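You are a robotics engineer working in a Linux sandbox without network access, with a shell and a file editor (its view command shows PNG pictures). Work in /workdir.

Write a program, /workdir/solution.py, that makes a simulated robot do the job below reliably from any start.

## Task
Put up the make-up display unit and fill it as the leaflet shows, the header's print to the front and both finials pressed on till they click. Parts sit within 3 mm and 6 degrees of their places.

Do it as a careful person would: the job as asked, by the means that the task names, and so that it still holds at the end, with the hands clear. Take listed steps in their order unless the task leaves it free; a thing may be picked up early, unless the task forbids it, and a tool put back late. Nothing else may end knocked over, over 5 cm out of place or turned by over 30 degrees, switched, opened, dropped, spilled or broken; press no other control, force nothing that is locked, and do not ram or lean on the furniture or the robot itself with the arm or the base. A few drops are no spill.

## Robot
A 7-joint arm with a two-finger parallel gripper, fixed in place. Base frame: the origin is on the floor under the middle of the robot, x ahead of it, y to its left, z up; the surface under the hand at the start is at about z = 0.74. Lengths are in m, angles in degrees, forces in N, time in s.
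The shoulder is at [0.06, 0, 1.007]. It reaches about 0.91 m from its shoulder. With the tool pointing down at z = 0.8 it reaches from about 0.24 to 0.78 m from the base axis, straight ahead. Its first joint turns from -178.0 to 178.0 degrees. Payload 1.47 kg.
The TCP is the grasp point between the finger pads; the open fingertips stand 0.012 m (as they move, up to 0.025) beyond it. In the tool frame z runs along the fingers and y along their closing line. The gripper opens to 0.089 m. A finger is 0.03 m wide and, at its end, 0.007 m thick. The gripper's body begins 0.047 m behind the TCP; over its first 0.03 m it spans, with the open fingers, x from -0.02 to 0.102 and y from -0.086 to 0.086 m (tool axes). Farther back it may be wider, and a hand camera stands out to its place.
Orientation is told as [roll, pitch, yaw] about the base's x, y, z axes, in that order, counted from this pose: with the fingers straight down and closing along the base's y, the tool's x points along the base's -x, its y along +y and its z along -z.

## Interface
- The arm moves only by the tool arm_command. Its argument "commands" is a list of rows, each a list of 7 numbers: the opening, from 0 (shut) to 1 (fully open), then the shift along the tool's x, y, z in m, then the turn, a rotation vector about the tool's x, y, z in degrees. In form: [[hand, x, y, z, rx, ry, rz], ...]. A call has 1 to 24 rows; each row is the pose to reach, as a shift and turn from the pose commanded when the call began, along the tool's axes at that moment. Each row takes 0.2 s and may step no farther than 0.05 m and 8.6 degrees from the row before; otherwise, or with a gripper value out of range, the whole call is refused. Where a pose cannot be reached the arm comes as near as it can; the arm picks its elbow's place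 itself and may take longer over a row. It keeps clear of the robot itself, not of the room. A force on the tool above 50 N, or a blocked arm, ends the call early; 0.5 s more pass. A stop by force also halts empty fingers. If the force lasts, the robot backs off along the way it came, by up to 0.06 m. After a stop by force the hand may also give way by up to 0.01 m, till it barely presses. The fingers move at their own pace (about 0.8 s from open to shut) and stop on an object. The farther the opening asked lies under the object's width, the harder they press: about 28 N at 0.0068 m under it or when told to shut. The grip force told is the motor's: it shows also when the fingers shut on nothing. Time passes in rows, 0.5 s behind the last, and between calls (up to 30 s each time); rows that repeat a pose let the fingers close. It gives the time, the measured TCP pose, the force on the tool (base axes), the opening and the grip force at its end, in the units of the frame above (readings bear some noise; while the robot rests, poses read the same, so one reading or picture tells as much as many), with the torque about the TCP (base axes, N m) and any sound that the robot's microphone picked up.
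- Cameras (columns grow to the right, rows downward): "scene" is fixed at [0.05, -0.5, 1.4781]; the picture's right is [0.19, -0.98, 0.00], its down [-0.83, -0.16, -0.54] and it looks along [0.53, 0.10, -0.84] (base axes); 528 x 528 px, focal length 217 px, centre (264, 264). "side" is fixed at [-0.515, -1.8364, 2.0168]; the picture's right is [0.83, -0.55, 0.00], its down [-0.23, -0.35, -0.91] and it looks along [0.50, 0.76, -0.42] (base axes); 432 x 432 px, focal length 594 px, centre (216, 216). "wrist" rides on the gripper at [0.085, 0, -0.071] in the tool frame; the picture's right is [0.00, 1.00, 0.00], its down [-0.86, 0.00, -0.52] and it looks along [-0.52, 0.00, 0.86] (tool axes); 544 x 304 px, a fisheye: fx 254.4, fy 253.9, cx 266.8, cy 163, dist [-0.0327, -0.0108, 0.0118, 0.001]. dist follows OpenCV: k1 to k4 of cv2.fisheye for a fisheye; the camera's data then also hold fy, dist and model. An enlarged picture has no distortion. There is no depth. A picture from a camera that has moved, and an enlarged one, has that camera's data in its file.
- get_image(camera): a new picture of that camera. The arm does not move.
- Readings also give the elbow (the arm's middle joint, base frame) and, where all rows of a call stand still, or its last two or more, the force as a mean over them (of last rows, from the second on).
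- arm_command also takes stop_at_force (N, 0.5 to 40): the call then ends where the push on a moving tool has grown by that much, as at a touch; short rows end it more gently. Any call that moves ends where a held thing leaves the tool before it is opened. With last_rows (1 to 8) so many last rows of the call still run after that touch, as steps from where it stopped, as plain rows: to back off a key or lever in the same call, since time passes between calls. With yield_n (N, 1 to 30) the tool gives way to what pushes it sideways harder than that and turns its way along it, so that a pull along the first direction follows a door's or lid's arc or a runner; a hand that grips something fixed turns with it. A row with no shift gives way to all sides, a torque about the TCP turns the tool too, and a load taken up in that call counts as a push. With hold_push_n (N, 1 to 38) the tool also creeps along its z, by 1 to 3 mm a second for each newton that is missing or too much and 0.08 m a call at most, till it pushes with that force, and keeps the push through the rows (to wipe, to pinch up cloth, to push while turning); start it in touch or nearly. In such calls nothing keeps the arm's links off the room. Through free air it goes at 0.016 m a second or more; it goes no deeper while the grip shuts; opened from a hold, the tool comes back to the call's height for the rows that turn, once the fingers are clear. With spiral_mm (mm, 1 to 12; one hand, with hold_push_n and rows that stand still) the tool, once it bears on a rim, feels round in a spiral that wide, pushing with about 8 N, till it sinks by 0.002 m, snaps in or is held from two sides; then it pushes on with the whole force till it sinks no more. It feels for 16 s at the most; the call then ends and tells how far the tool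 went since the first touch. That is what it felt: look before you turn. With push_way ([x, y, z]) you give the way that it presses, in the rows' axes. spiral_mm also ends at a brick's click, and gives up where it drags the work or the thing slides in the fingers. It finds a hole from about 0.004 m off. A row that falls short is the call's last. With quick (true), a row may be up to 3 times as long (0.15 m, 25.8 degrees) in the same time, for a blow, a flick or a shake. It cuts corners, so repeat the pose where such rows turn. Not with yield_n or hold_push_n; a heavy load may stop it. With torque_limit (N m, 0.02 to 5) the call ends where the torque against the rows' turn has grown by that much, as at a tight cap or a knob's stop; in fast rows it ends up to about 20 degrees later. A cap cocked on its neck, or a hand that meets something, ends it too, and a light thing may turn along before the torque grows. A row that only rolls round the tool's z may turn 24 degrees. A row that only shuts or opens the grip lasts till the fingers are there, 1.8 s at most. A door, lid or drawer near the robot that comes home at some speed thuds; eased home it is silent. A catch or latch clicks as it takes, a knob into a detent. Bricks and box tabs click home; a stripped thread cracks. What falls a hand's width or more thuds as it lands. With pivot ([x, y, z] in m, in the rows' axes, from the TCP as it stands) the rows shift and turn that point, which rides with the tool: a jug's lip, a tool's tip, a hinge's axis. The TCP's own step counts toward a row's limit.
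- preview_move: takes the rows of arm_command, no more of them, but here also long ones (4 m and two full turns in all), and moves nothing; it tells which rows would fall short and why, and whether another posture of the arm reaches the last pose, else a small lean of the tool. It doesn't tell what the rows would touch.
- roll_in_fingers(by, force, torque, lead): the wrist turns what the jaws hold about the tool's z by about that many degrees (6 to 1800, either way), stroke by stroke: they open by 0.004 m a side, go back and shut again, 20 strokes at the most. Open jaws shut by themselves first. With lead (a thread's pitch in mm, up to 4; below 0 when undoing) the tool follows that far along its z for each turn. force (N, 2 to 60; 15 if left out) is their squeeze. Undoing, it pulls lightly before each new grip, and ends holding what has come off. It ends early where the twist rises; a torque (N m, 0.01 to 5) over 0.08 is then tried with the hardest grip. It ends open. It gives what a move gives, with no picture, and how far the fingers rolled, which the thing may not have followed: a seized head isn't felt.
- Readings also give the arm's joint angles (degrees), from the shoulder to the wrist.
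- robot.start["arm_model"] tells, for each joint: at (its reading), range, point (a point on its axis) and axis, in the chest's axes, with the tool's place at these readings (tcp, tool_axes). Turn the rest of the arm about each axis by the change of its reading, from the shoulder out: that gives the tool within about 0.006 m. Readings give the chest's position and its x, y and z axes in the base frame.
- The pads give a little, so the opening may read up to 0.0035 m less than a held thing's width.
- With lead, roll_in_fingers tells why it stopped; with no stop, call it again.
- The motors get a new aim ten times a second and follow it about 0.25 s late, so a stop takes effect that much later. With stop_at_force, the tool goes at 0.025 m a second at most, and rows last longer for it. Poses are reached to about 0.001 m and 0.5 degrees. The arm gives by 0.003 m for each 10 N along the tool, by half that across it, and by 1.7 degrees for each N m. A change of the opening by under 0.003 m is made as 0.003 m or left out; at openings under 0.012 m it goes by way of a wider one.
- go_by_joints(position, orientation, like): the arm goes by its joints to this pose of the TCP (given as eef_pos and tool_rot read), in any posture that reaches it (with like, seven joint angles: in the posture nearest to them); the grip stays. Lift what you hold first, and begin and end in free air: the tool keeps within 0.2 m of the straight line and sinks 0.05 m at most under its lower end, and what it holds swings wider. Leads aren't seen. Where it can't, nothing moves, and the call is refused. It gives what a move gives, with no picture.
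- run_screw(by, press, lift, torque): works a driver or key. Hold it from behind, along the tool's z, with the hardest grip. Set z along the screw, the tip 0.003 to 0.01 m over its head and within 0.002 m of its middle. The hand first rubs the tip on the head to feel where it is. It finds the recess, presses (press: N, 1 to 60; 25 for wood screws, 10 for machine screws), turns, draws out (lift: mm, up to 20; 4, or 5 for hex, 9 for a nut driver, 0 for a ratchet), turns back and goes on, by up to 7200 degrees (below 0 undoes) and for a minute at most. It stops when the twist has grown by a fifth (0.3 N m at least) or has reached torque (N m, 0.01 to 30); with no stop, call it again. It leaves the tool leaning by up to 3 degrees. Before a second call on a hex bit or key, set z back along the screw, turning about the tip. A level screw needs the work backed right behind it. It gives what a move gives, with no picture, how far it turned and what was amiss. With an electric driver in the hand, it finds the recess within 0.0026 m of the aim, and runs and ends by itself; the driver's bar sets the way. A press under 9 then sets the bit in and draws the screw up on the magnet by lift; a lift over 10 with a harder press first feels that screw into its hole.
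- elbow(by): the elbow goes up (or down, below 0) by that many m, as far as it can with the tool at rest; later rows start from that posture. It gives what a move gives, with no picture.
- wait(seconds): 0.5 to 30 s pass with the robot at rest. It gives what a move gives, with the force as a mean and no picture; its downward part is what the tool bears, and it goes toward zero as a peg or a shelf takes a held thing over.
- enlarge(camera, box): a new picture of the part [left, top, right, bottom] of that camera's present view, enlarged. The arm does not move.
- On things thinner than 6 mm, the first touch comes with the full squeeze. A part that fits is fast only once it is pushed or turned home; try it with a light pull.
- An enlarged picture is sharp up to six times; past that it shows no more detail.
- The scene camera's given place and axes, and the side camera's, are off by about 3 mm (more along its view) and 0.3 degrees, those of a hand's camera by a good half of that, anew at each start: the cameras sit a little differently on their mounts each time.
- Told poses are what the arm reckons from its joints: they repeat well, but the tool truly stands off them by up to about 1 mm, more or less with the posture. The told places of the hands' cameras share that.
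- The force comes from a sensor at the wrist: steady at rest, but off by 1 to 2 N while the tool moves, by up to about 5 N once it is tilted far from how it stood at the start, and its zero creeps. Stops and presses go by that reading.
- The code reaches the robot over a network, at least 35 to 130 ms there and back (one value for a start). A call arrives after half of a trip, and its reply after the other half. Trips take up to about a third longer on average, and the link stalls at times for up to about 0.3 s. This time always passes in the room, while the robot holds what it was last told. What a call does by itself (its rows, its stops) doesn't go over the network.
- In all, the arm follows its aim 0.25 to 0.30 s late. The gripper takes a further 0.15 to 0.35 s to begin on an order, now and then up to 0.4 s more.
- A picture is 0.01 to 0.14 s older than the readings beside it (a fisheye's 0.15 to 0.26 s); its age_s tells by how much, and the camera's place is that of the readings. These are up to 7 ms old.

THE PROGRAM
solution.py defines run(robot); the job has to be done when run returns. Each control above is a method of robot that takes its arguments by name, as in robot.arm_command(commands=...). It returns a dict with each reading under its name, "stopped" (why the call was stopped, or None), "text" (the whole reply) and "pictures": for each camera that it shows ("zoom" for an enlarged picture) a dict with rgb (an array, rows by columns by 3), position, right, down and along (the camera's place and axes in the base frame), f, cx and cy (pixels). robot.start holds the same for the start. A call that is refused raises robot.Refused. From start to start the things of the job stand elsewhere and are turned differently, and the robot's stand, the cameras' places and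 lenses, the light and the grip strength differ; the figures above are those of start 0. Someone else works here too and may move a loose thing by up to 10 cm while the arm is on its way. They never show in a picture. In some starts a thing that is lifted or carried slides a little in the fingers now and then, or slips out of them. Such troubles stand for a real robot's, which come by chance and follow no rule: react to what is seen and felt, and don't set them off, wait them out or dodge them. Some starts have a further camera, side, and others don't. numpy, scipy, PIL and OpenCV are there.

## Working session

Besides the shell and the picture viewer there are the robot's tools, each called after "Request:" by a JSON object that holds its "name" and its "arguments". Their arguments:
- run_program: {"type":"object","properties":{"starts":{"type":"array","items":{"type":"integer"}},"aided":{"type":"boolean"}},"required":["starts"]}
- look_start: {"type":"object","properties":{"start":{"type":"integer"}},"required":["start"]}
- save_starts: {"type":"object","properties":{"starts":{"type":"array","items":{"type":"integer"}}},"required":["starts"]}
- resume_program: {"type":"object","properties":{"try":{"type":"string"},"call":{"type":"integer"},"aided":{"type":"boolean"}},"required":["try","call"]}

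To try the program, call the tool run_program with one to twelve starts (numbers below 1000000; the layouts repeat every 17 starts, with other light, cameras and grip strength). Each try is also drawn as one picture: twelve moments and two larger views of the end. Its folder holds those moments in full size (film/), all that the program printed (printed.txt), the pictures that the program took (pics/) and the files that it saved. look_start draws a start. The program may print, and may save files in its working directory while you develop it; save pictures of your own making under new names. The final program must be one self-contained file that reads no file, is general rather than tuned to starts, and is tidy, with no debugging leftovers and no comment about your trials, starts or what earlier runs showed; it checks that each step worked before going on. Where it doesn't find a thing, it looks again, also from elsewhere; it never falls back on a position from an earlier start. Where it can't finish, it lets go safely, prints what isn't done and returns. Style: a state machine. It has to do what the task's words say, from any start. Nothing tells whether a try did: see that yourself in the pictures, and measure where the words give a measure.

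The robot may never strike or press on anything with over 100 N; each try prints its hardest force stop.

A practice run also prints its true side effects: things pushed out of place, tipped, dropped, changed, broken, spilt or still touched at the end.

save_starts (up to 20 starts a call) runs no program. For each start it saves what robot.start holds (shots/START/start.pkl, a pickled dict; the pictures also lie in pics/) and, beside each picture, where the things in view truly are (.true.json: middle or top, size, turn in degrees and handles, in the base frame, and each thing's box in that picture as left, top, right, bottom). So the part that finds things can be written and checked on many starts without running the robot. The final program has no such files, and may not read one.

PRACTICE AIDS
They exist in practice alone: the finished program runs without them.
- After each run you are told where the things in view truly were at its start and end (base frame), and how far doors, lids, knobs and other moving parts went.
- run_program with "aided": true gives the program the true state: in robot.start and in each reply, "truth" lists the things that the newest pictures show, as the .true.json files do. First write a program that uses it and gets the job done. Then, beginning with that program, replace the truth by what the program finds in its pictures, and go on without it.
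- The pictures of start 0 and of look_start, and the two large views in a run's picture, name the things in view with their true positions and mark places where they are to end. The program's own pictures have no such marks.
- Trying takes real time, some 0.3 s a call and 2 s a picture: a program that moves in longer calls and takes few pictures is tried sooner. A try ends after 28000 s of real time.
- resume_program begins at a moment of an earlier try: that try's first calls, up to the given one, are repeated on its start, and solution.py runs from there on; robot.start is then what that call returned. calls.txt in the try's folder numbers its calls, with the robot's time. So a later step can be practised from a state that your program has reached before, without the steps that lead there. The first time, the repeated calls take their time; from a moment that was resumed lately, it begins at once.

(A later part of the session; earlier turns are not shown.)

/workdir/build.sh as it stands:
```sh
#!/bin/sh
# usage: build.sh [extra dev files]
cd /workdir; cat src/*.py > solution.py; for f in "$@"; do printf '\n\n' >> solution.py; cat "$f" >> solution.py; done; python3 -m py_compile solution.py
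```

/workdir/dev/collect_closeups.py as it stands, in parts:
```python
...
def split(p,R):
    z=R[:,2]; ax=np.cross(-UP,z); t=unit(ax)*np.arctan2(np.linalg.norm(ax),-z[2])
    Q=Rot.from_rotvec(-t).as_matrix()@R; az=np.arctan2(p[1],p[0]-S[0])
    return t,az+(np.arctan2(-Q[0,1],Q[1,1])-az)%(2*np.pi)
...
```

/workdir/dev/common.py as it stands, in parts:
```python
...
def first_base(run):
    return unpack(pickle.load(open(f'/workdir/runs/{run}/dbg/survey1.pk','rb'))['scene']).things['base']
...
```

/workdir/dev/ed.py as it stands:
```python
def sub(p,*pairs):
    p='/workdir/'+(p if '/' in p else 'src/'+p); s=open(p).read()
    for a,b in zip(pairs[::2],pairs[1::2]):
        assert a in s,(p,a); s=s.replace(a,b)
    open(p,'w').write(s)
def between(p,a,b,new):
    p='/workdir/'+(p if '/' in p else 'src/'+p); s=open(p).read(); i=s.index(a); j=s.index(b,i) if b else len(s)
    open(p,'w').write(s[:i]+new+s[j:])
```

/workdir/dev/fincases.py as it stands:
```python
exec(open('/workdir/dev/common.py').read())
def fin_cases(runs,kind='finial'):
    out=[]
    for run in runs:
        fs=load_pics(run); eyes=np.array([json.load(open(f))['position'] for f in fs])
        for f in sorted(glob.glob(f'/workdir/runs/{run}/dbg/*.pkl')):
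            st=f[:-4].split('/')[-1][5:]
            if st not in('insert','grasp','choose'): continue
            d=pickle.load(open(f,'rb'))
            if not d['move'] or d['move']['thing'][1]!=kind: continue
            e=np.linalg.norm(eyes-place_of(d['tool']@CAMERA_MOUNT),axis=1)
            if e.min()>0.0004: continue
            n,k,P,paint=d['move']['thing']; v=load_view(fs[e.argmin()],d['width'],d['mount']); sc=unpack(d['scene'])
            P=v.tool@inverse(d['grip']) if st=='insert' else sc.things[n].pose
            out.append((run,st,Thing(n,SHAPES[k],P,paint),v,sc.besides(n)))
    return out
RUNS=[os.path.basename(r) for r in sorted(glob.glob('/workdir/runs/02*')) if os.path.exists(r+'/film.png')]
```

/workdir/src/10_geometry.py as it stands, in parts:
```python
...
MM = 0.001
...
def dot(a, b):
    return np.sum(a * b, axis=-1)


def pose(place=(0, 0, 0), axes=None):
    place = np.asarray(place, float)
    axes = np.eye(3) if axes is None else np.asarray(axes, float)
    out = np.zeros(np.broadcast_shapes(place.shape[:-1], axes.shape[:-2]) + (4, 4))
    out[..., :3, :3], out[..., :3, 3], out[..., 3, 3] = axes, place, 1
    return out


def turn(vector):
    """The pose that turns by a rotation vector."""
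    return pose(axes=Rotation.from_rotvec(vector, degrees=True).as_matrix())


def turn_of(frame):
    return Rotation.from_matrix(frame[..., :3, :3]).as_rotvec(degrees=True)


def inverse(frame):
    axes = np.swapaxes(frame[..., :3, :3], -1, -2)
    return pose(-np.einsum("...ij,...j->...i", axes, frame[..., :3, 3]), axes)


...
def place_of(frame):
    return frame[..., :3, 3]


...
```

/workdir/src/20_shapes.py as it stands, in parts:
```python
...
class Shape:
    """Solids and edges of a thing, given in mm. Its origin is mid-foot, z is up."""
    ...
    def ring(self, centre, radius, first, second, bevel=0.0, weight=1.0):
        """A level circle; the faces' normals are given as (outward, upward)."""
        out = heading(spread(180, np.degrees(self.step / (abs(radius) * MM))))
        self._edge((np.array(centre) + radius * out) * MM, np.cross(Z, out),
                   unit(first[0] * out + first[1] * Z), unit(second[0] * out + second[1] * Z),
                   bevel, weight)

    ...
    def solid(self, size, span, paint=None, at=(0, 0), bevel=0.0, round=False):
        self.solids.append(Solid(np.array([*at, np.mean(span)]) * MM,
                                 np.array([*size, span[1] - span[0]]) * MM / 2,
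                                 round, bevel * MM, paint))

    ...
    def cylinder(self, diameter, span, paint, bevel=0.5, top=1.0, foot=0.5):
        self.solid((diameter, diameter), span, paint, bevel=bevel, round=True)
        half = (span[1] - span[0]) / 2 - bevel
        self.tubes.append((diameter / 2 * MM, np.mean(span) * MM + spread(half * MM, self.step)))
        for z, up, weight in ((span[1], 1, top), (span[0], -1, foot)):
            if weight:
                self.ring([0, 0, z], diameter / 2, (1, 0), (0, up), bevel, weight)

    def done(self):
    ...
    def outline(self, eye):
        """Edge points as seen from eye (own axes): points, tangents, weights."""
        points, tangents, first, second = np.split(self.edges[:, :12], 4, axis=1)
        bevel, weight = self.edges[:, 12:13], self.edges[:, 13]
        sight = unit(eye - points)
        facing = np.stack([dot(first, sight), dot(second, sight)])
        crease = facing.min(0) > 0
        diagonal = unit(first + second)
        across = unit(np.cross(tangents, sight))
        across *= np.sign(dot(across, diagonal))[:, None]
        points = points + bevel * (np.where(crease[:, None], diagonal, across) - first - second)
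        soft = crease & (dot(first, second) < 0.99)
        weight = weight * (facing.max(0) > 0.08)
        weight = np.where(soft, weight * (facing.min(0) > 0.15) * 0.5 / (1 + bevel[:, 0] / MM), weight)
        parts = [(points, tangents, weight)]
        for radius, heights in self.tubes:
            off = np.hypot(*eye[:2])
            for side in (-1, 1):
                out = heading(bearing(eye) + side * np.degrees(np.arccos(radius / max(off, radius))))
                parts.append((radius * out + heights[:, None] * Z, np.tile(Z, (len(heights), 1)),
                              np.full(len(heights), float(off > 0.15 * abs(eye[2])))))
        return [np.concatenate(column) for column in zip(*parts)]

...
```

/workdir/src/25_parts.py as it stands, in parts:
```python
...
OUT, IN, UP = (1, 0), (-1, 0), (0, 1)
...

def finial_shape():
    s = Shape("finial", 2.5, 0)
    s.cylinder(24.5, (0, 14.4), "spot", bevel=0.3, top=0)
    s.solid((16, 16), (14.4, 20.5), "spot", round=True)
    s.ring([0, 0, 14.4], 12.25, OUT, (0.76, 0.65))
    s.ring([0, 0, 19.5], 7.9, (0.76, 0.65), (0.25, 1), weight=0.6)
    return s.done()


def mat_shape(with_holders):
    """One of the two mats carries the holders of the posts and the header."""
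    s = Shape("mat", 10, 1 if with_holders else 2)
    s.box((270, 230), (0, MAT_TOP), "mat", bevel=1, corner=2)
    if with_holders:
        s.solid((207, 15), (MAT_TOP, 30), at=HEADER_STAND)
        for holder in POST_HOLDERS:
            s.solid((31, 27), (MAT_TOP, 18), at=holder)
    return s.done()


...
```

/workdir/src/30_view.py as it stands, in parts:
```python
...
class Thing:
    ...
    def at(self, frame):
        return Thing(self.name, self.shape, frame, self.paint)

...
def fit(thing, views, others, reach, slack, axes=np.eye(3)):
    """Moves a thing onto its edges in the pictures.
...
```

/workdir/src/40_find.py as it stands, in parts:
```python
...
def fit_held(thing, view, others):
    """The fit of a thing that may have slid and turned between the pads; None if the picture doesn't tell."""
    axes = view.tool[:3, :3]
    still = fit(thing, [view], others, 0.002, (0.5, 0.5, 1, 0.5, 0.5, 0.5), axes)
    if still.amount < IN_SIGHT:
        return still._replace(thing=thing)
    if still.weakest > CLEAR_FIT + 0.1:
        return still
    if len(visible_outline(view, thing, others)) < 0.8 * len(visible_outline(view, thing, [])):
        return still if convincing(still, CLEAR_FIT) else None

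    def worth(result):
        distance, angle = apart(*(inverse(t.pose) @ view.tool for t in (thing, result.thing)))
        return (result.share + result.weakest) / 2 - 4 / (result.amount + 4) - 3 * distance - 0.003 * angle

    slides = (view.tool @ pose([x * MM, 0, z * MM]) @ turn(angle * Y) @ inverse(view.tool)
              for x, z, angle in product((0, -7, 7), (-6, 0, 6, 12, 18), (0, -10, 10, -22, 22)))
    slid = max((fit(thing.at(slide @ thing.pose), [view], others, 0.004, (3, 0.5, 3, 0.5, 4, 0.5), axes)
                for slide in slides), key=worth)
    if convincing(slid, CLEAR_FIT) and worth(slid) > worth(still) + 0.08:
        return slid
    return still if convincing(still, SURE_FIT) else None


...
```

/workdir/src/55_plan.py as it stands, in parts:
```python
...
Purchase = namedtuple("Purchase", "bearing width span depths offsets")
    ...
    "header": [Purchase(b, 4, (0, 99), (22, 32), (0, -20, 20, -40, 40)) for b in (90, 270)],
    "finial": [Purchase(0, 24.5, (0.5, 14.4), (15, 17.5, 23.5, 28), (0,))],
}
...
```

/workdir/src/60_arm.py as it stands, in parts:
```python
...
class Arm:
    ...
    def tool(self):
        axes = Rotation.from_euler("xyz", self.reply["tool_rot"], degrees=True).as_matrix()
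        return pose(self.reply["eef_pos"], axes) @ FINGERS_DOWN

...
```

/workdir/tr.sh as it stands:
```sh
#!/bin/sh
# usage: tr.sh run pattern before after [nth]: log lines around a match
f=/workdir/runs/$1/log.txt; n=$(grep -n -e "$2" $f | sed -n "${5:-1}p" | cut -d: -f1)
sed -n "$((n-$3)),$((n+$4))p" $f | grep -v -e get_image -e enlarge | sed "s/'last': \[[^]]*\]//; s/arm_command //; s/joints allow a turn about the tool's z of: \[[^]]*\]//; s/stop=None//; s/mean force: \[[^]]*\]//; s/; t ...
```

View /workdir/v/a.png

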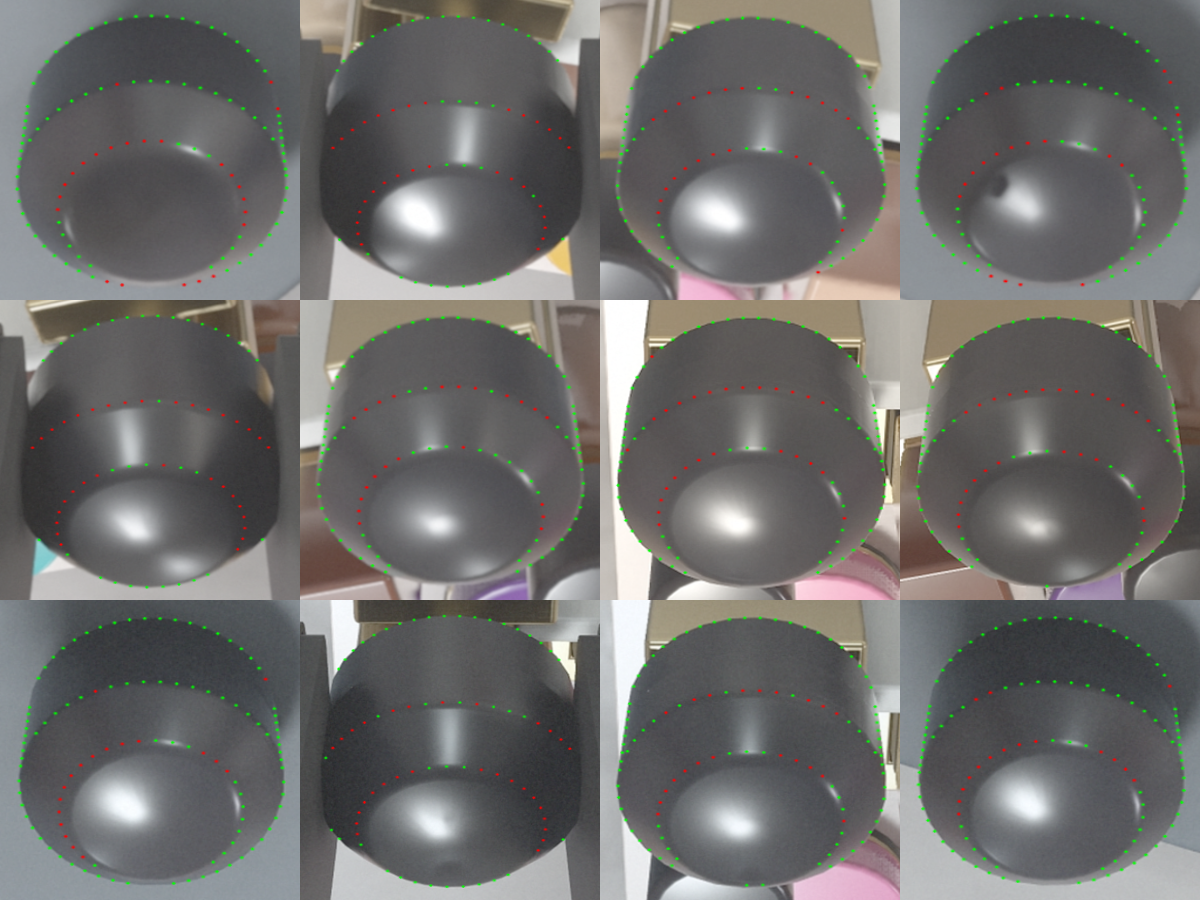

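```bash
cd /workdir && python3 - <<'E'
exec(open('dev/ed.py').read())
between('25_parts.py','def finial_shape','def mat_shape','''def finial_shape():
    s = Shape("finial", 2, 0)
    s.cylinder(24.7, (0, 14.3), "spot", bevel=0.3, top=0, foot=0.8)
    s.solid((16, 16), (14.3, 20.5), "spot", round=True)
    s.ring([0, 0, 14.3], 12.35, OUT, (0.75, 0.66))
    s.ring([0, 0, 19], 8.2, (0.75, 0.66), (0.25, 1), weight=0.8)
    return s.done()


''')
sub('20_shapes.py','''        soft = crease & (dot(first, second) < 0.99)
''','''        sharpness = 1 - dot(first, second)
''','''        weight = np.where(soft, weight * (facing.min(0) > 0.15) * 0.5 / (1 + bevel[:, 0] / MM), weight)
''','''        weight *= np.where(crease & (sharpness > 0.01), (facing.min(0) > 0.15) * sharpness / (2 + 2 * bevel[:, 0] / MM), 1)
''')
sub('55_plan.py','Purchase(0, 24.5, (0.5, 14.4)','Purchase(0, 24.7, (0.5, 14.3)')
E
cat > /tmp/a.py <<'E'
exec(open('/workdir/dev/fincases.py').read())
C=fin_cases(RUNS); tot={}; rng=np.random.default_rng(0)
for run,st,t,v,o in C:
    r=fit_held(t,v,o) if st=='insert' else fit(t,[v],o,0.002,(3,3,.5,.2,.2,3))
    tot.setdefault(st,[]).append('%.2f/%.2f/%.0f'%r[1:])
    if st=='insert':
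        for sl,ang in ((3,0),(6,0),(0,10),(3,-15)):
            w=r.thing.at(v.tool@pose([0,0,-sl*MM])@turn(ang*Y)@inverse(v.tool)@r.thing.pose); r2=fit_held(w,v,o)
            A,B=inverse(v.tool)@r.thing.pose,inverse(v.tool)@(r2.thing if r2 else w).pose
            tot.setdefault((sl,ang),[]).append('%s%.1f,%.1f,%.0f'%('' if r2 else 'N',*((place_of(B)-place_of(A))[[0,2]]*1000),turn_of(B@inverse(A))[1]))
for k,x in tot.items(): print(k,' '.join(x))
E
python3 /tmp/a.py; python3 dev/recal.py 020_start3 >/dev/null; cat > dev/recal.py <<'E'
exec(open('/workdir/dev/common.py').read())
for run in sys.argv[1:]:
    d=pickle.load(open(f'/workdir/runs/{run}/dbg/survey1.pk','rb'))
    pickle.dump(dict(pics=d['pics'],mount=d['mount'],base=first_base(run).pose),open(f'/workdir/sv/{run.split("start")[1]}.pk','wb'))
E
python3 dev/recal.py 020_start{3,4,7,8,9,10} 021_start{11,12,13,16,18,21,22,23}; ls sv | tr '\n' ' '
```

```text
grasp 0.70/0.65/51 0.67/0.62/51 0.76/0.71/49 0.76/0.75/50 0.69/0.64/49 0.72/0.68/49 0.74/0.70/50 0.82/0.82/50 0.71/0.65/50 0.81/0.81/49 0.79/0.79/43 0.81/0.81/48 0.77/0.72/50 0.82/0.83/49 0.83/0.82/51 0.82/0.81/51
insert 0.64/0.64/20 0.65/0.66/19 0.74/0.75/22 0.73/0.73/22 0.67/0.67/14 0.67/0.66/22 0.67/0.67/22 0.66/0.66/22 0.73/0.74/22 0.71/0.72/22 0.70/0.70/22 0.71/0.72/22 0.71/0.72/22 0.71/0.72/21 0.73/0.74/21 0.73/0.74/22
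(3, 0) -0.5,-1.1,-12 -0.2,0.5,2 0.3,-0.4,0 0.3,-0.4,0 0.7,-1.1,-0 0.4,-0.5,0 0.6,-0.3,2 0.4,-0.5,0 0.4,-0.5,0 0.2,-0.1,1 0.3,-0.4,0 0.4,-0.4,0 0.3,-0.4,0 0.4,-0.5,0 0.4,-0.5,0 0.4,-0.6,0
(6, 0) -0.3,0.5,2 -0.3,0.6,2 0.1,0.2,1 0.1,0.2,2 -1.3,0.9,-4 0.1,0.0,1 0.1,0.2,2 -1.0,-1.3,-19 0.3,-0.1,1 0.1,0.0,1 0.1,0.1,1 0.1,0.1,1 0.0,0.0,1 0.1,0.1,1 0.1,0.0,1 -0.1,0.4,2
(0, 10) -0.3,0.5,2 -0.3,0.6,2 0.3,0.5,5 0.3,0.5,5 -1.5,0.9,-5 1.1,-0.2,6 0.6,0.3,6 1.1,-0.2,6 0.9,-0.1,5 0.1,0.0,1 0.6,0.3,6 0.6,0.3,6 0.0,0.0,1 0.5,0.5,7 -0.1,0.5,2 0.4,0.4,5
(3, -15) -1.2,-0.3,-12 -1.5,0.0,-12 -1.2,-0.5,-14 -1.7,0.0,-13 0.2,-0.3,-0 -1.4,-0.2,-13 -1.6,-0.1,-13 -1.2,-0.4,-13 -1.4,-0.2,-13 -1.4,-0.1,-12 -1.5,-1.1,-20 -1.4,-0.1,-12 -1.2,-1.2,-19 -1.2,-0.4,-12 -1.3,-0.1,-12 -1.3,-0.3,-13
choose 0.78/0.78/45 0.82/0.83/45 0.84/0.84/45 0.85/0.86/46 0.82/0.82/44 0.74/0.74/44 0.85/0.85/45 0.84/0.85/44 0.80/0.78/44 0.83/0.84/44 0.86/0.87/44 0.85/0.86/44 0.85/0.85/45 0.85/0.85/45 0.84/0.85/44 0.84/0.84/44
1.pk 10.pk 11.pk 12.pk 13.pk 16.pk 1700.pk 1701.pk 1702.pk 1703.pk 1704.pk 1705.pk 1706.pk 1707.pk 1708.pk 1709.pk 1710.pk 1711.pk 1712.pk 1713.pk 1714.pk 1715.pk 1716.pk 18.pk 2.pk 21.pk 22.pk 23.pk 3.pk 4.pk 5.pk 6.pk 7.pk 8.pk 9.pk drops1700.pkl drops1702.pkl drops1703.pkl drops1704.pkl drops1707.pkl drops1710.pkl drops1712.pkl drops1715.pkl scene1.pkl scene1700.pkl scene1701.pkl scene1702.pkl scene1703.pkl scene1704.pkl scene1705.pkl scene1706.pkl scene1707.pkl scene1708.pkl scene1709.pkl scene1710.pkl scene1711.pkl scene1712.pkl scene1713.pkl scene1714.pkl scene1715.pkl scene1716.pkl scene2.pkl scene3.pkl scene4.pkl scene5.pkl scene6.pkl 
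```

```bash
cd /workdir && python3 - <<'E'
exec(open('dev/ed.py').read())
sub('40_find.py','''    slides = (view.tool @ pose([x * MM, 0, z * MM]) @ turn(angle * Y) @ inverse(view.tool)
              for x, z, angle in product((0, -7, 7), (-6, 0, 6, 12, 18), (0, -10, 10, -22, 22)))
    slid = max((fit(thing.at(slide @ thing.pose), [view], others, 0.004, (3, 0.5, 3, 0.5, 4, 0.5), axes)
''','''    angles, slack = ((0,), 0.5) if thing.kind == "finial" else ((0, -10, 10, -22, 22), 4)  # its outline shows no turn
    slides = (view.tool @ pose([x * MM, 0, z * MM]) @ turn(angle * Y) @ inverse(view.tool)
              for x, z, angle in product((0, -7, 7), (-6, 0, 6, 12, 18), angles))
    slid = max((fit(thing.at(slide @ thing.pose), [view], others, 0.004, (3, 0.5, 3, 0.5, slack, 0.5), axes)
''')
E
python3 /tmp/a.py | sed -n 3,4p; (OMP_NUM_THREADS=1 F=1 python3 dev/det2.py 3,4,7,8 > /tmp/d1.txt 2>&1 &  OMP_NUM_THREADS=1 F=1 python3 dev/det2.py 9,10,11,12 > /tmp/d2.txt 2>&1; wait); cat /tmp/d1.txt /tmp/d2.txt; for r in 020_start{3,4,7,8,9,10}; do echo $r $(grep -m2 "^     .*finial" runs/$r/log.txt); done
```

```text
(3, 0) -0.3,0.4,0 -0.4,0.4,0 0.3,-0.4,0 0.3,-0.4,0 0.7,-1.1,-0 0.4,-0.5,0 0.4,-0.4,-0 0.4,-0.5,0 0.4,-0.5,0 0.1,-0.1,0 0.3,-0.4,0 0.4,-0.4,-0 0.3,-0.4,0 0.4,-0.5,0 0.4,-0.5,0 0.4,-0.6,0
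(6, 0) -0.4,0.5,0 -0.5,0.6,0 -0.1,0.1,0 -0.1,0.1,0 0.6,-0.8,0 0.0,-0.1,0 -0.1,0.1,0 0.0,-0.0,0 0.1,-0.2,0 0.0,-0.1,0 -0.0,0.0,0 0.0,0.0,0 -0.0,0.0,0 -0.4,0.5,0 0.0,-0.0,0 0.1,-0.1,0
3 37s  left finial 0.83/0.93 [571, 155, 748] t0; right finial 0.75/0.93 [725, 152, 748] t0
4 56s  left finial 0.80/0.92 [434, 125, 748] t0; right finial 0.75/0.86 [379, 131, 748] t0
7 74s  left finial 0.66/0.85 [510, 210, 748] t0; right finial 0.52/0.93 [627, 194, 748] t0
8 42s  left finial 0.85/0.87 [587, 164, 748] t0; right finial 0.80/0.90 [532, 168, 748] t0
9 41s  left finial 0.67/0.86 [493, 211, 748] t0; right finial 0.74/0.88 [438, 211, 748] t0
10 55s  dark bottle 0.42/0.68; left finial 0.62/0.84 [590, 161, 748] t0; right finial 0.61/0.93 [497, 159, 748] t0
11 46s  left finial 0.76/0.93 [400, 130, 748] t0; right finial 0.70/0.88 [478, 125, 748] t0
12 48s  left finial 0.77/0.90 [433, 69, 748] t0; right finial 0.72/0.86 [530, 72, 748] t0
020_start3 left finial [570.6 155.4 748. ] tilt 0.0 yaw -58.2 right finial [725.2 152.1 748. ] tilt 0.0 yaw 2.6
020_start4 left finial [434. 125.4 748. ] tilt 0.0 yaw 93.8 right finial [379.3 131. 748. ] tilt 0.0 yaw -66.5
020_start7 left finial [509.5 209.9 748. ] tilt 0.0 yaw 67.6 right finial [626.8 193.8 748. ] tilt 0.0 yaw 23.1
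020_start8 left finial [532.3 167.9 748. ] tilt 0.0 yaw -156.8 right finial [587. 163.8 748. ] tilt 0.0 yaw -112.0
020_start9 left finial [493.5 211.2 748. ] tilt 0.0 yaw 10.7 right finial [438.5 211.1 748. ] tilt 0.0 yaw -40.6
020_start10 left finial [589.5 161.1 748. ] tilt 0.0 yaw 86.3 right finial [497.4 158.9 748. ] tilt 0.0 yaw 72.2
```

```bash
cd /workdir && ./build.sh dev/rec.py dev/trace.py && rm -rf runs/021_start{11,12,14,15,17,19,21,23}/pics; du -sh runs/* | sort -h | tail -3
```

```text
303M	runs/017_start0
363M	runs/019_start4
426M	runs/019_start2
```

Request:
{"name": "run_program", "arguments": {"starts": [11,12,14,15,19,21,23]}}

```text
start 11: the program ran to its end; ended at 837 s after 623 calls; force stops 0; side effects: none; picture: runs/022_start11/film.png
truly, at the start (base frame, m): tester unit base middle [0.489, -0.071, 0.763], turned -88.0 degrees; lipstick rail middle [0.378, 0.278, 0.764], turned -96.0 degrees; beige tester lipstick middle [0.431, 0.185, 0.785], turned 70.0 degrees; pink tester lipstick middle [0.61, 0.369, 0.777], turned 99.0 degrees; orange tester lipstick middle [0.551, 0.226, 0.785], turned 91.0 degrees; red tester lipstick middle [0.469, 0.41, 0.749], turned 74.0 degrees; purple tester lipstick middle [0.653, 0.208, 0.749], turned -74.0 degrees; brown tester lipstick middle [0.596, 0.262, 0.785], turned -62.0 degrees; pink shadow pot middle [0.384, -0.454, 0.76], turned 75.0 degrees; gold shadow pot middle [0.418, -0.242, 0.76], turned -179.0 degrees; teal shadow pot middle [0.336, -0.375, 0.752], turned 53.0 degrees; purple shadow pot middle [0.485, -0.397, 0.76], turned -2.0 degrees; light foundation bottle middle [0.314, -0.293, 0.754], turned -90.0 degrees; dark foundation bottle middle [0.478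, -0.318, 0.792], turned -74.0 degrees; grooved post middle [0.507, -0.26, 0.818], turned -90.0 degrees; grooved post middle [0.507, -0.46, 0.818], turned -90.0 degrees
truly, at the end (base frame, m): tester unit base middle [0.489, -0.071, 0.763], turned -88.0 degrees; lipstick rail middle [0.485, -0.072, 0.769], turned 92.0 degrees; beige tester lipstick middle [0.483, -0.002, 0.798], turned 2.0 degrees; pink tester lipstick middle [0.484, -0.03, 0.798], turned 2.0 degrees; orange tester lipstick middle [0.485, -0.057, 0.798], turned 2.0 degrees; red tester lipstick middle [0.486, -0.086, 0.798], turned -178.0 degrees; purple tester lipstick middle [0.487, -0.114, 0.798], turned -87.0 degrees; brown tester lipstick middle [0.488, -0.142, 0.798], turned -88.0 degrees; pink shadow pot middle [0.422, 0.016, 0.766], turned 159.0 degrees; gold shadow pot middle [0.425, -0.044, 0.766], turned -124.0 degrees; teal shadow pot middle [0.427, -0.104, 0.766], turned 87.0 degrees; purple shadow pot middle [0.429, -0.163, 0.766], turned 45.0 degrees; light foundation bottle middle [0.482, 0.038, 0.797], turned 34.0 degrees; dark foundation bottle middle [0.49, -0.181, 0.797], turned -63.0 degrees; grooved post middle [0.553, 0.037, 0.823], turned -88.0 degrees; grooved post middle [0.561, -0.174, 0.823], turned -88.0 degrees
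carry: the arm didn't get where it should (stopped in row 13: the held thing left the tool; the commanded pose is now the measured one)
carry: the pink pot slipped out of the fingers
The display unit is up and filled.

start 12: the program ran to its end; ended at 650 s after 478 calls; force stops 0; side effects: none; picture: runs/022_start12/film.png
truly, at the start (base frame, m): tester unit base middle [0.482, -0.12, 0.763], turned -90.0 degrees; lipstick rail middle [0.359, 0.286, 0.764], turned 125.0 degrees; beige tester lipstick middle [0.391, 0.125, 0.785], turned 139.0 degrees; pink tester lipstick middle [0.549, 0.201, 0.785], turned -117.0 degrees; orange tester lipstick middle [0.551, 0.158, 0.785], turned -82.0 degrees; red tester lipstick middle [0.45, 0.212, 0.785], turned 124.0 degrees; purple tester lipstick middle [0.566, 0.288, 0.785], turned 138.0 degrees; brown tester lipstick middle [0.413, 0.172, 0.785], turned -63.0 degrees; pink shadow pot middle [0.38, -0.432, 0.76], turned -25.0 degrees; gold shadow pot middle [0.425, -0.309, 0.76], turned -93.0 degrees; teal shadow pot middle [0.477, -0.448, 0.76], turned -153.0 degrees; purple shadow pot middle [0.44, -0.518, 0.76], turned -106.0 degrees; light foundation bottle middle [0.315, -0.325, 0.754], turned 87.0 degrees; dark foundation bottle middle [0.527, -0.393, 0.792], turned -33.0 degrees; grooved post middle [0.515, -0.315, 0.818], turned -93.0 degrees; grooved post middle [0.505, -0.515, 0.818], turned -93.0 degrees
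truly, at the end (base frame, m): tester unit base middle [0.482, -0.12, 0.763], turned -90.0 degrees; lipstick rail middle [0.478, -0.121, 0.769], turned -90.0 degrees; beige tester lipstick middle [0.478, -0.051, 0.798], turned 89.0 degrees; pink tester lipstick middle [0.478, -0.079, 0.798], turned 90.0 degrees; orange tester lipstick middle [0.478, -0.107, 0.798], turned -180.0 degrees; red tester lipstick middle [0.478, -0.135, 0.798], turned 0.0 degrees; purple tester lipstick middle [0.478, -0.163, 0.798], turned 0.0 degrees; brown tester lipstick middle [0.478, -0.191, 0.798], turned 179.0 degrees; pink shadow pot middle [0.418, -0.029, 0.766], turned 24.0 degrees; gold shadow pot middle [0.419, -0.09, 0.766], turned -51.0 degrees; teal shadow pot middle [0.418, -0.15, 0.766], turned -76.0 degrees; purple shadow pot middle [0.418, -0.211, 0.766], turned -136.0 degrees; light foundation bottle middle [0.478, -0.009, 0.797], turned -1.0 degrees; dark foundation bottle middle [0.477, -0.23, 0.797], turned -89.0 degrees; grooved post middle [0.55, -0.015, 0.823], turned -91.0 degrees; grooved post middle [0.55, -0.226, 0.823], turned -90.0 degrees
The display unit is up and filled.

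start 14: the program ran to its end; ended at 692 s after 513 calls; force stops 0; side effects: none; picture: runs/022_start14/film.png
truly, at the start (base frame, m): tester unit base middle [0.532, -0.12, 0.763], turned -90.0 degrees; lipstick rail middle [0.562, 0.312, 0.764], turned -48.0 degrees; beige tester lipstick middle [0.696, 0.057, 0.749], turned 21.0 degrees; pink tester lipstick middle [0.533, 0.163, 0.785], turned 115.0 degrees; orange tester lipstick middle [0.569, 0.117, 0.785], turned 134.0 degrees; red tester lipstick middle [0.658, 0.121, 0.785], turned -128.0 degrees; purple tester lipstick middle [0.476, 0.134, 0.785], turned -50.0 degrees; brown tester lipstick middle [0.661, 0.196, 0.785], turned 34.0 degrees; pink shadow pot middle [0.403, -0.324, 0.757], turned -22.0 degrees; gold shadow pot middle [0.463, -0.529, 0.76], turned 90.0 degrees; teal shadow pot middle [0.391, -0.506, 0.752], turned 109.0 degrees; purple shadow pot middle [0.498, -0.362, 0.76], turned 175.0 degrees; light foundation bottle middle [0.465, -0.435, 0.792], turned 28.0 degrees; dark foundation bottle middle [0.401, -0.381, 0.784], turned -136.0 degrees; grooved post middle [0.557, -0.31, 0.818], turned -90.0 degrees; grooved post middle [0.557, -0.51, 0.818], turned -90.0 degrees
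truly, at the end (base frame, m): tester unit base middle [0.532, -0.12, 0.763], turned -90.0 degrees; lipstick rail middle [0.529, -0.121, 0.769], turned -90.0 degrees; beige tester lipstick middle [0.529, -0.051, 0.798], turned -90.0 degrees; pink tester lipstick middle [0.529, -0.079, 0.798], turned 90.0 degrees; orange tester lipstick middle [0.529, -0.107, 0.798], turned 0.0 degrees; red tester lipstick middle [0.529, -0.135, 0.798], turned 90.0 degrees; purple tester lipstick middle [0.529, -0.163, 0.798], turned -180.0 degrees; brown tester lipstick middle [0.529, -0.191, 0.798], turned -90.0 degrees; pink shadow pot middle [0.469, -0.03, 0.766], turned -34.0 degrees; gold shadow pot middle [0.467, -0.09, 0.766], turned 167.0 degrees; teal shadow pot middle [0.468, -0.151, 0.766], turned 19.0 degrees; purple shadow pot middle [0.468, -0.211, 0.766], turned 172.0 degrees; light foundation bottle middle [0.528, -0.009, 0.797], turned 0.0 degrees; dark foundation bottle middle [0.529, -0.23, 0.797], turned 178.0 degrees; grooved post middle [0.6, -0.015, 0.823], turned -90.0 degrees; grooved post middle [0.6, -0.225, 0.823], turned -90.0 degrees
The display unit is up and filled.

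start 15: the program ran to its end; ended at 742 s after 538 calls; force stops 0; side effects: none; picture: runs/022_start15/film.png
truly, at the start (base frame, m): tester unit base middle [0.482, -0.02, 0.763], turned -90.0 degrees; lipstick rail middle [0.355, 0.318, 0.762], turned 66.0 degrees; beige tester lipstick middle [0.466, 0.265, 0.785], turned 155.0 degrees; pink tester lipstick middle [0.594, 0.194, 0.785], turned -82.0 degrees; orange tester lipstick middle [0.586, 0.279, 0.785], turned -166.0 degrees; red tester lipstick middle [0.52, 0.165, 0.785], turned 48.0 degrees; purple tester lipstick middle [0.534, 0.208, 0.785], turned -82.0 degrees; brown tester lipstick middle [0.526, 0.325, 0.785], turned 125.0 degrees; pink shadow pot middle [0.357, -0.373, 0.758], turned -170.0 degrees; gold shadow pot middle [0.437, -0.196, 0.76], turned 158.0 degrees; teal shadow pot middle [0.339, -0.226, 0.752], turned 29.0 degrees; purple shadow pot middle [0.527, -0.293, 0.76], turned 87.0 degrees; light foundation bottle middle [0.442, -0.316, 0.792], turned 38.0 degrees; dark foundation bottle middle [0.319, -0.311, 0.754], turned -91.0 degrees; grooved post middle [0.507, -0.21, 0.818], turned -90.0 degrees; grooved post middle [0.507, -0.41, 0.818], turned -90.0 degrees
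truly, at the end (base frame, m): tester unit base middle [0.482, -0.02, 0.763], turned -90.0 degrees; lipstick rail middle [0.479, -0.021, 0.769], turned -90.0 degrees; beige tester lipstick middle [0.479, 0.049, 0.798], turned 90.0 degrees; pink tester lipstick middle [0.479, 0.021, 0.798], turned -180.0 degrees; orange tester lipstick middle [0.479, -0.007, 0.798], turned 90.0 degrees; red tester lipstick middle [0.479, -0.035, 0.798], turned 0.0 degrees; purple tester lipstick middle [0.479, -0.063, 0.798], turned -180.0 degrees; brown tester lipstick middle [0.479, -0.091, 0.798], turned 0.0 degrees; pink shadow pot middle [0.417, 0.07, 0.766], turned 9.0 degrees; gold shadow pot middle [0.418, 0.01, 0.766], turned 137.0 degrees; teal shadow pot middle [0.418, -0.05, 0.766], turned 47.0 degrees; purple shadow pot middle [0.419, -0.111, 0.766], turned 98.0 degrees; light foundation bottle middle [0.478, 0.089, 0.797], turned 148.0 degrees; dark foundation bottle middle [0.477, -0.13, 0.797], turned -174.0 degrees; grooved post middle [0.55, 0.085, 0.823], turned -90.0 degrees; grooved post middle [0.55, -0.125, 0.823], turned -90.0 degrees
The display unit is up and filled.

start 19: the program ran to its end; ended at 705 s after 526 calls; force stops 0; side effects: none; picture: runs/022_start19/film.png
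truly, at the start (base frame, m): tester unit base middle [0.532, -0.12, 0.763], turned -90.0 degrees; lipstick rail middle [0.407, 0.247, 0.763], turned -127.0 degrees; beige tester lipstick middle [0.695, 0.143, 0.749], turned -66.0 degrees; pink tester lipstick middle [0.532, 0.221, 0.785], turned -18.0 degrees; orange tester lipstick middle [0.649, 0.319, 0.785], turned -164.0 degrees; red tester lipstick middle [0.52, 0.303, 0.785], turned -177.0 degrees; purple tester lipstick middle [0.574, 0.287, 0.785], turned 45.0 degrees; brown tester lipstick middle [0.503, 0.269, 0.785], turned -25.0 degrees; pink shadow pot middle [0.387, -0.333, 0.752], turned -24.0 degrees; gold shadow pot middle [0.456, -0.309, 0.76], turned 111.0 degrees; teal shadow pot middle [0.49, -0.52, 0.76], turned -87.0 degrees; purple shadow pot middle [0.483, -0.385, 0.76], turned -87.0 degrees; light foundation bottle middle [0.58, -0.391, 0.792], turned 77.0 degrees; dark foundation bottle middle [0.473, -0.445, 0.792], turned -59.0 degrees; grooved post middle [0.569, -0.314, 0.818], turned -87.0 degrees; grooved post middle [0.579, -0.514, 0.818], turned -87.0 degrees
truly, at the end (base frame, m): tester unit base middle [0.532, -0.12, 0.763], turned -90.0 degrees; lipstick rail middle [0.529, -0.12, 0.769], turned 90.0 degrees; beige tester lipstick middle [0.528, -0.05, 0.798], turned -90.0 degrees; pink tester lipstick middle [0.529, -0.078, 0.798], turned 0.0 degrees; orange tester lipstick middle [0.529, -0.106, 0.798], turned 180.0 degrees; red tester lipstick middle [0.528, -0.134, 0.798], turned 0.0 degrees; purple tester lipstick middle [0.529, -0.162, 0.798], turned -90.0 degrees; brown tester lipstick middle [0.529, -0.191, 0.798], turned -180.0 degrees; pink shadow pot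 middle [0.468, -0.029, 0.766], turned 23.0 degrees; gold shadow pot middle [0.468, -0.091, 0.766], turned 139.0 degrees; teal shadow pot middle [0.468, -0.15, 0.766], turned 174.0 degrees; purple shadow pot middle [0.468, -0.21, 0.766], turned -52.0 degrees; light foundation bottle middle [0.529, -0.01, 0.797], turned 34.0 degrees; dark foundation bottle middle [0.527, -0.23, 0.797], turned -96.0 degrees; grooved post middle [0.6, -0.015, 0.823], turned -90.0 degrees; grooved post middle [0.6, -0.225, 0.823], turned -89.0 degrees
approach: the arm didn't get where it should (it fell short)
The display unit is up and filled.

start 21: the program ran to its end; ended at 710 s after 516 calls; force stops 0; side effects: none; picture: runs/022_start21/film.png
truly, at the start (base frame, m): tester unit base middle [0.435, -0.079, 0.763], turned 5.0 degrees; lipstick rail middle [0.371, 0.23, 0.764], turned 135.0 degrees; beige tester lipstick middle [0.512, 0.258, 0.785], turned -129.0 degrees; pink tester lipstick middle [0.557, 0.101, 0.785], turned -33.0 degrees; orange tester lipstick middle [0.512, 0.213, 0.785], turned -37.0 degrees; red tester lipstick middle [0.507, 0.098, 0.785], turned 32.0 degrees; purple tester lipstick middle [0.633, 0.278, 0.751], turned -118.0 degrees; brown tester lipstick middle [0.566, 0.426, 0.749], turned -1.0 degrees; pink shadow pot middle [0.356, -0.435, 0.758], turned 124.0 degrees; gold shadow pot middle [0.432, -0.241, 0.76], turned -44.0 degrees; teal shadow pot middle [0.438, -0.466, 0.76], turned -177.0 degrees; purple shadow pot middle [0.368, -0.342, 0.76], turned 9.0 degrees; light foundation bottle middle [0.421, -0.348, 0.792], turned 91.0 degrees; dark foundation bottle middle [0.546, -0.272, 0.792], turned -3.0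 degrees; grooved post middle [0.507, -0.26, 0.818], turned -90.0 degrees; grooved post middle [0.507, -0.46, 0.818], turned -90.0 degrees
truly, at the end (base frame, m): tester unit base middle [0.435, -0.079, 0.763], turned 5.0 degrees; lipstick rail middle [0.436, -0.083, 0.769], turned -175.0 degrees; beige tester lipstick middle [0.366, -0.089, 0.798], turned -176.0 degrees; pink tester lipstick middle [0.394, -0.086, 0.798], turned 4.0 degrees; orange tester lipstick middle [0.421, -0.084, 0.798], turned -86.0 degrees; red tester lipstick middle [0.45, -0.082, 0.798], turned 5.0 degrees; purple tester lipstick middle [0.478, -0.079, 0.798], turned 94.0 degrees; brown tester lipstick middle [0.505, -0.077, 0.798], turned -175.0 degrees; pink shadow pot middle [0.351, -0.151, 0.766], turned 71.0 degrees; gold shadow pot middle [0.411, -0.145, 0.766], turned -48.0 degrees; teal shadow pot middle [0.471, -0.14, 0.766], turned 159.0 degrees; purple shadow pot middle [0.531, -0.134, 0.766], turned 2.0 degrees; light foundation bottle middle [0.326, -0.092, 0.797], turned 121.0 degrees; dark foundation bottle middle [0.545, -0.073, 0.797], turned 2.0 degrees; grooved post middle [0.325, -0.02, 0.823], turned 5.0 degrees; grooved post middle [0.534, -0.002, 0.823], turned 5.0 degrees
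The display unit is up and filled.

start 23: the program ran to its end; ended at 674 s after 476 calls; force stops 0; side effects: none; picture: runs/022_start23/film.png
truly, at the start (base frame, m): tester unit base middle [0.602, -0.102, 0.763], turned -2.0 degrees; lipstick rail middle [0.492, 0.154, 0.764], turned -8.0 degrees; beige tester lipstick middle [0.57, 0.313, 0.785], turned 162.0 degrees; pink tester lipstick middle [0.693, 0.13, 0.785], turned -121.0 degrees; orange tester lipstick middle [0.71, 0.248, 0.777], turned 149.0 degrees; red tester lipstick middle [0.61, 0.276, 0.785], turned 90.0 degrees; purple tester lipstick middle [0.705, 0.035, 0.749], turned 97.0 degrees; brown tester lipstick middle [0.562, 0.262, 0.785], turned 54.0 degrees; pink shadow pot middle [0.533, -0.457, 0.76], turned -84.0 degrees; gold shadow pot middle [0.5, -0.306, 0.76], turned 95.0 degrees; teal shadow pot middle [0.478, -0.503, 0.758], turned -176.0 degrees; purple shadow pot middle [0.47, -0.436, 0.758], turned 88.0 degrees; light foundation bottle middle [0.64, -0.377, 0.792], turned -117.0 degrees; dark foundation bottle middle [0.574, -0.515, 0.792], turned 77.0 degrees; grooved post middle [0.608, -0.314, 0.818], turned -84.0 degrees; grooved post middle [0.629, -0.513, 0.818], turned -84.0 degrees
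truly, at the end (base frame, m): tester unit base middle [0.601, -0.102, 0.763], turned -2.0 degrees; lipstick rail middle [0.602, -0.106, 0.769], turned -2.0 degrees; beige tester lipstick middle [0.532, -0.103, 0.798], turned 88.0 degrees; pink tester lipstick middle [0.559, -0.104, 0.798], turned -93.0 degrees; orange tester lipstick middle [0.588, -0.105, 0.798], turned 88.0 degrees; red tester lipstick middle [0.616, -0.106, 0.798], turned -2.0 degrees; purple tester lipstick middle [0.644, -0.107, 0.798], turned 88.0 degrees; brown tester lipstick middle [0.672, -0.108, 0.798], turned -2.0 degrees; pink shadow pot middle [0.51, -0.162, 0.766], turned -97.0 degrees; gold shadow pot middle [0.569, -0.165, 0.766], turned 61.0 degrees; teal shadow pot middle [0.63, -0.167, 0.766], turned 117.0 degrees; purple shadow pot middle [0.689, -0.168, 0.766], turned -41.0 degrees; light foundation bottle middle [0.491, -0.102, 0.797], turned -100.0 degrees; dark foundation bottle middle [0.712, -0.11, 0.797], turned 124.0 degrees; grooved post middle [0.499, -0.03, 0.823], turned -2.0 degrees; grooved post middle [0.708, -0.038, 0.823], turned 179.0 degrees
The display unit is up and filled.
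```

```bash
cd /workdir && cat > dev/ends.py <<'E'
"""ends.py GLOB: best late close view of the unit in each run"""
import sys,glob,json,os,cv2,numpy as np
ims=[]
for r in sorted(sum((glob.glob('/workdir/runs/'+g) for g in sys.argv[1:]),[])):
    if not os.path.exists(r+'/film.png'): continue
    fs=sorted(glob.glob(r+'/pics/*_zoom.json'),key=lambda f:int(os.path.basename(f).split('_')[0]))[-10:]
    f=min(fs,key=lambda f:np.linalg.norm(np.array(json.load(open(f))['position'][:2])-[0.42,-0.20]))
    im=cv2.resize(cv2.imread(f[:-5]+'.png')[:440,:440],(400,400)); cv2.putText(im,os.path.basename(r),(3,395),0,0.55,(0,255,255),2); ims.append(im)
c=min(4,len(ims)); ims+=[0*ims[0]]*(-len(ims)%c)
cv2.imwrite('/workdir/v/a.png',np.vstack([np.hstack(ims[i:i+c]) for i in range(0,len(ims),c)]))
E
python3 dev/ends.py '022_*' 021_start22; for r in runs/022_*; do echo $r snaps $(grep -c "SOUND.*snap" $r/log.txt) other: $(grep SOUND $r/log.txt | grep -v snap | tr '\n' ' ') worm $(grep -c spiral $r/log.txt); done; W=190 ./tr.sh 022_start11 TROUBLE 7 1; W=190 ./tr.sh 022_start11 TROUBLE 6 1 2; W=230 ./tr.sh 022_start19 TROUBLE 8 4
```

```text
runs/022_start11 snaps 2 other: worm 2
runs/022_start12 snaps 2 other: worm 0
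runs/022_start14 snaps 2 other: worm 1
runs/022_start15 snaps 2 other: worm 0
runs/022_start19 snaps 2 other: worm 1
runs/022_start21 snaps 2 other: worm 0
runs/022_start23 snaps 2 other: worm 2
#144 {'n': 2, } -> t224.7 p[0.476, 0.427, 0.7964] r[-0.1, -14.5, -113.4] F[-0.4, 0.4, 0.2] w0.0281 q[33, 49, 22, 75, -21, 74, -8]
#145 {'stop_at_force': 6.0, 'n': 6, } -> t226.5 p[0.4756, 0.4262, 0.7714] r[-0.1, -14.5, -113.4] F[0.2, 0.1, 0.1] w0.0281 q[33, 51, 21, 76, -22, 71, -8]
#146 {'n': 1, } -> t227.9 p[0.4751, 0.4269, 0.7713] r[-0.1, -14.5, -113.4] F[-0.1, 0.5, 0.3] w0.0188 q[33, 51, 21, 76, -22, 71, -8]
== carry after #146 red lipstick
#147 {'n': 4, } -> t229.4 p[0.4749, 0.4267, 0.7964] r[-0.1, -14.5, -113.4] F[-0.4, 0.3, -0.5] w0.0188 q[33, 49, 22, 75, -21, 74, -8]
#148 elbow {'by': 0.2} -> t230.5 p[0.4752, 0.4267, 0.7968] r[-0.1, -14.5, -113.4] F[-0.7, 0.1, -0.2] w0.0188 q[39, 47, 12, 75, -14, 73, -12]  | out of reach, approached as far as the arm can
#149 {'n': 22, } -> t233.6 p[0.4211, 0.4283, 0.815] r[40.6, 21.8, -170.4] F[-0.6, 0.0, 0.1] w0.0 q[72, 47, -10, 81, -31, 80, 75] stop=stopped in row 13: the held thing left the tool
!! TROUBLE the arm didn't get where it should (stopped in row 13: the held thing left the tool
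== recover after #149 red lipstick
== grasp after #350 pink pot
#351 {'n': 4, } -> t515.2 p[0.3841, -0.453, 0.808] r[0.1, 0.0, 127.8] F[-0.3, 0.7, 0.3] w0.0456 q[-48, 28, -8, 107, 5, 45, -6]
#352 {'stop_at_force': 6.0, 'n': 5, } -> t516.8 p[0.3841, -0.454, 0.7873] r[0.1, 0.0, 127.3] F[-0.3, 0.1, 0.0] w0.0456 q[-48, 30, -8, 107, 6, 43, -5]
#353 {'n': 1, } -> t518.4 p[0.384, -0.4539, 0.7872] r[0.0, 0.0, 127.2] F[-0.4, 0.0, 0.1] w0.0364 q[-48, 30, -8, 107, 6, 43, -5]
== carry after #353 pink pot
#354 {'n': 4, } -> t519.8 p[0.3837, -0.4538, 0.8132] r[0.1, 0.0, 127.2] F[-0.1, 0.0, -0.3] w0.0308 q[-47, 28, -8, 107, 5, 46, -5]
!! TROUBLE the pink pot slipped out of the fingers
== recover after #354 pink pot
   locate beige lipstick [527.3 -48.5 760.8] tilt 0.0 yaw 1.1 moved [0.4 1.1 1.3] share 0.86/0.77/53
== choose after #216 beige lipstick
   plan light bottle -> light bottle mark 12.6 lean 0 w 0.022600000000000002 grip [ 0.  0. 88.] q7 -4/74 cpu 1.2
== approach after #216 light bottle
#217 {'n': 1, } -> t324.7 p[0.5268, -0.0493, 0.8798] r[0.2, 0.2, -89.6] F[-0.2, -0.6, -0.6] w0.0281 q[-138, -9, 130, 125, 10, 49, -104]
#218 elbow {'by': 0.2} -> t325.6 p[0.5268, -0.0492, 0.8794] r[0.2, 0.2, -89.6] F[-0.2, -0.5, -0.8] w0.0281 q[-138, -9, 130, 125, 10, 49, -104]  | out of reach, approached as far as the arm can: row 1
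#219 {'n': 18, } -> t329.6 p[0.5791, -0.3788, 0.9049] r[0.1, 0.3, 150.9] F[0.0, -0.7, -0.8] w0.032 q[-175, -70, 94, 70, 70, 93, -36]  | out of reach, approached as far as the arm can: row 16 (row 16: joint 1 at its end (1 is at th
!! TROUBLE the arm didn't get where it should (it fell short)
== recover after #219 light bottle
== survey after #219 
#220 {'n': 1, } -> t330.5 p[0.5794, -0.3781, 0.912] r[0.1, 0.3, 150.9] F[0.0, -0.8, -0.9] w0.032 q[-175, -69, 93, 70, 70, 94, -36]  | out of reach, approached as far as the arm can: row 1 (row 1: joint 1 at its end (1 is at the sh
#221 {'n': 1, } -> t331.3 p[0.5794, -0.3777, 0.9171] r[0.1, 0.3, 151.4] F[-0.2, -0.7, -0.9] w0.032 q[-176, -69, 93, 69, 69, 94, -36]
```

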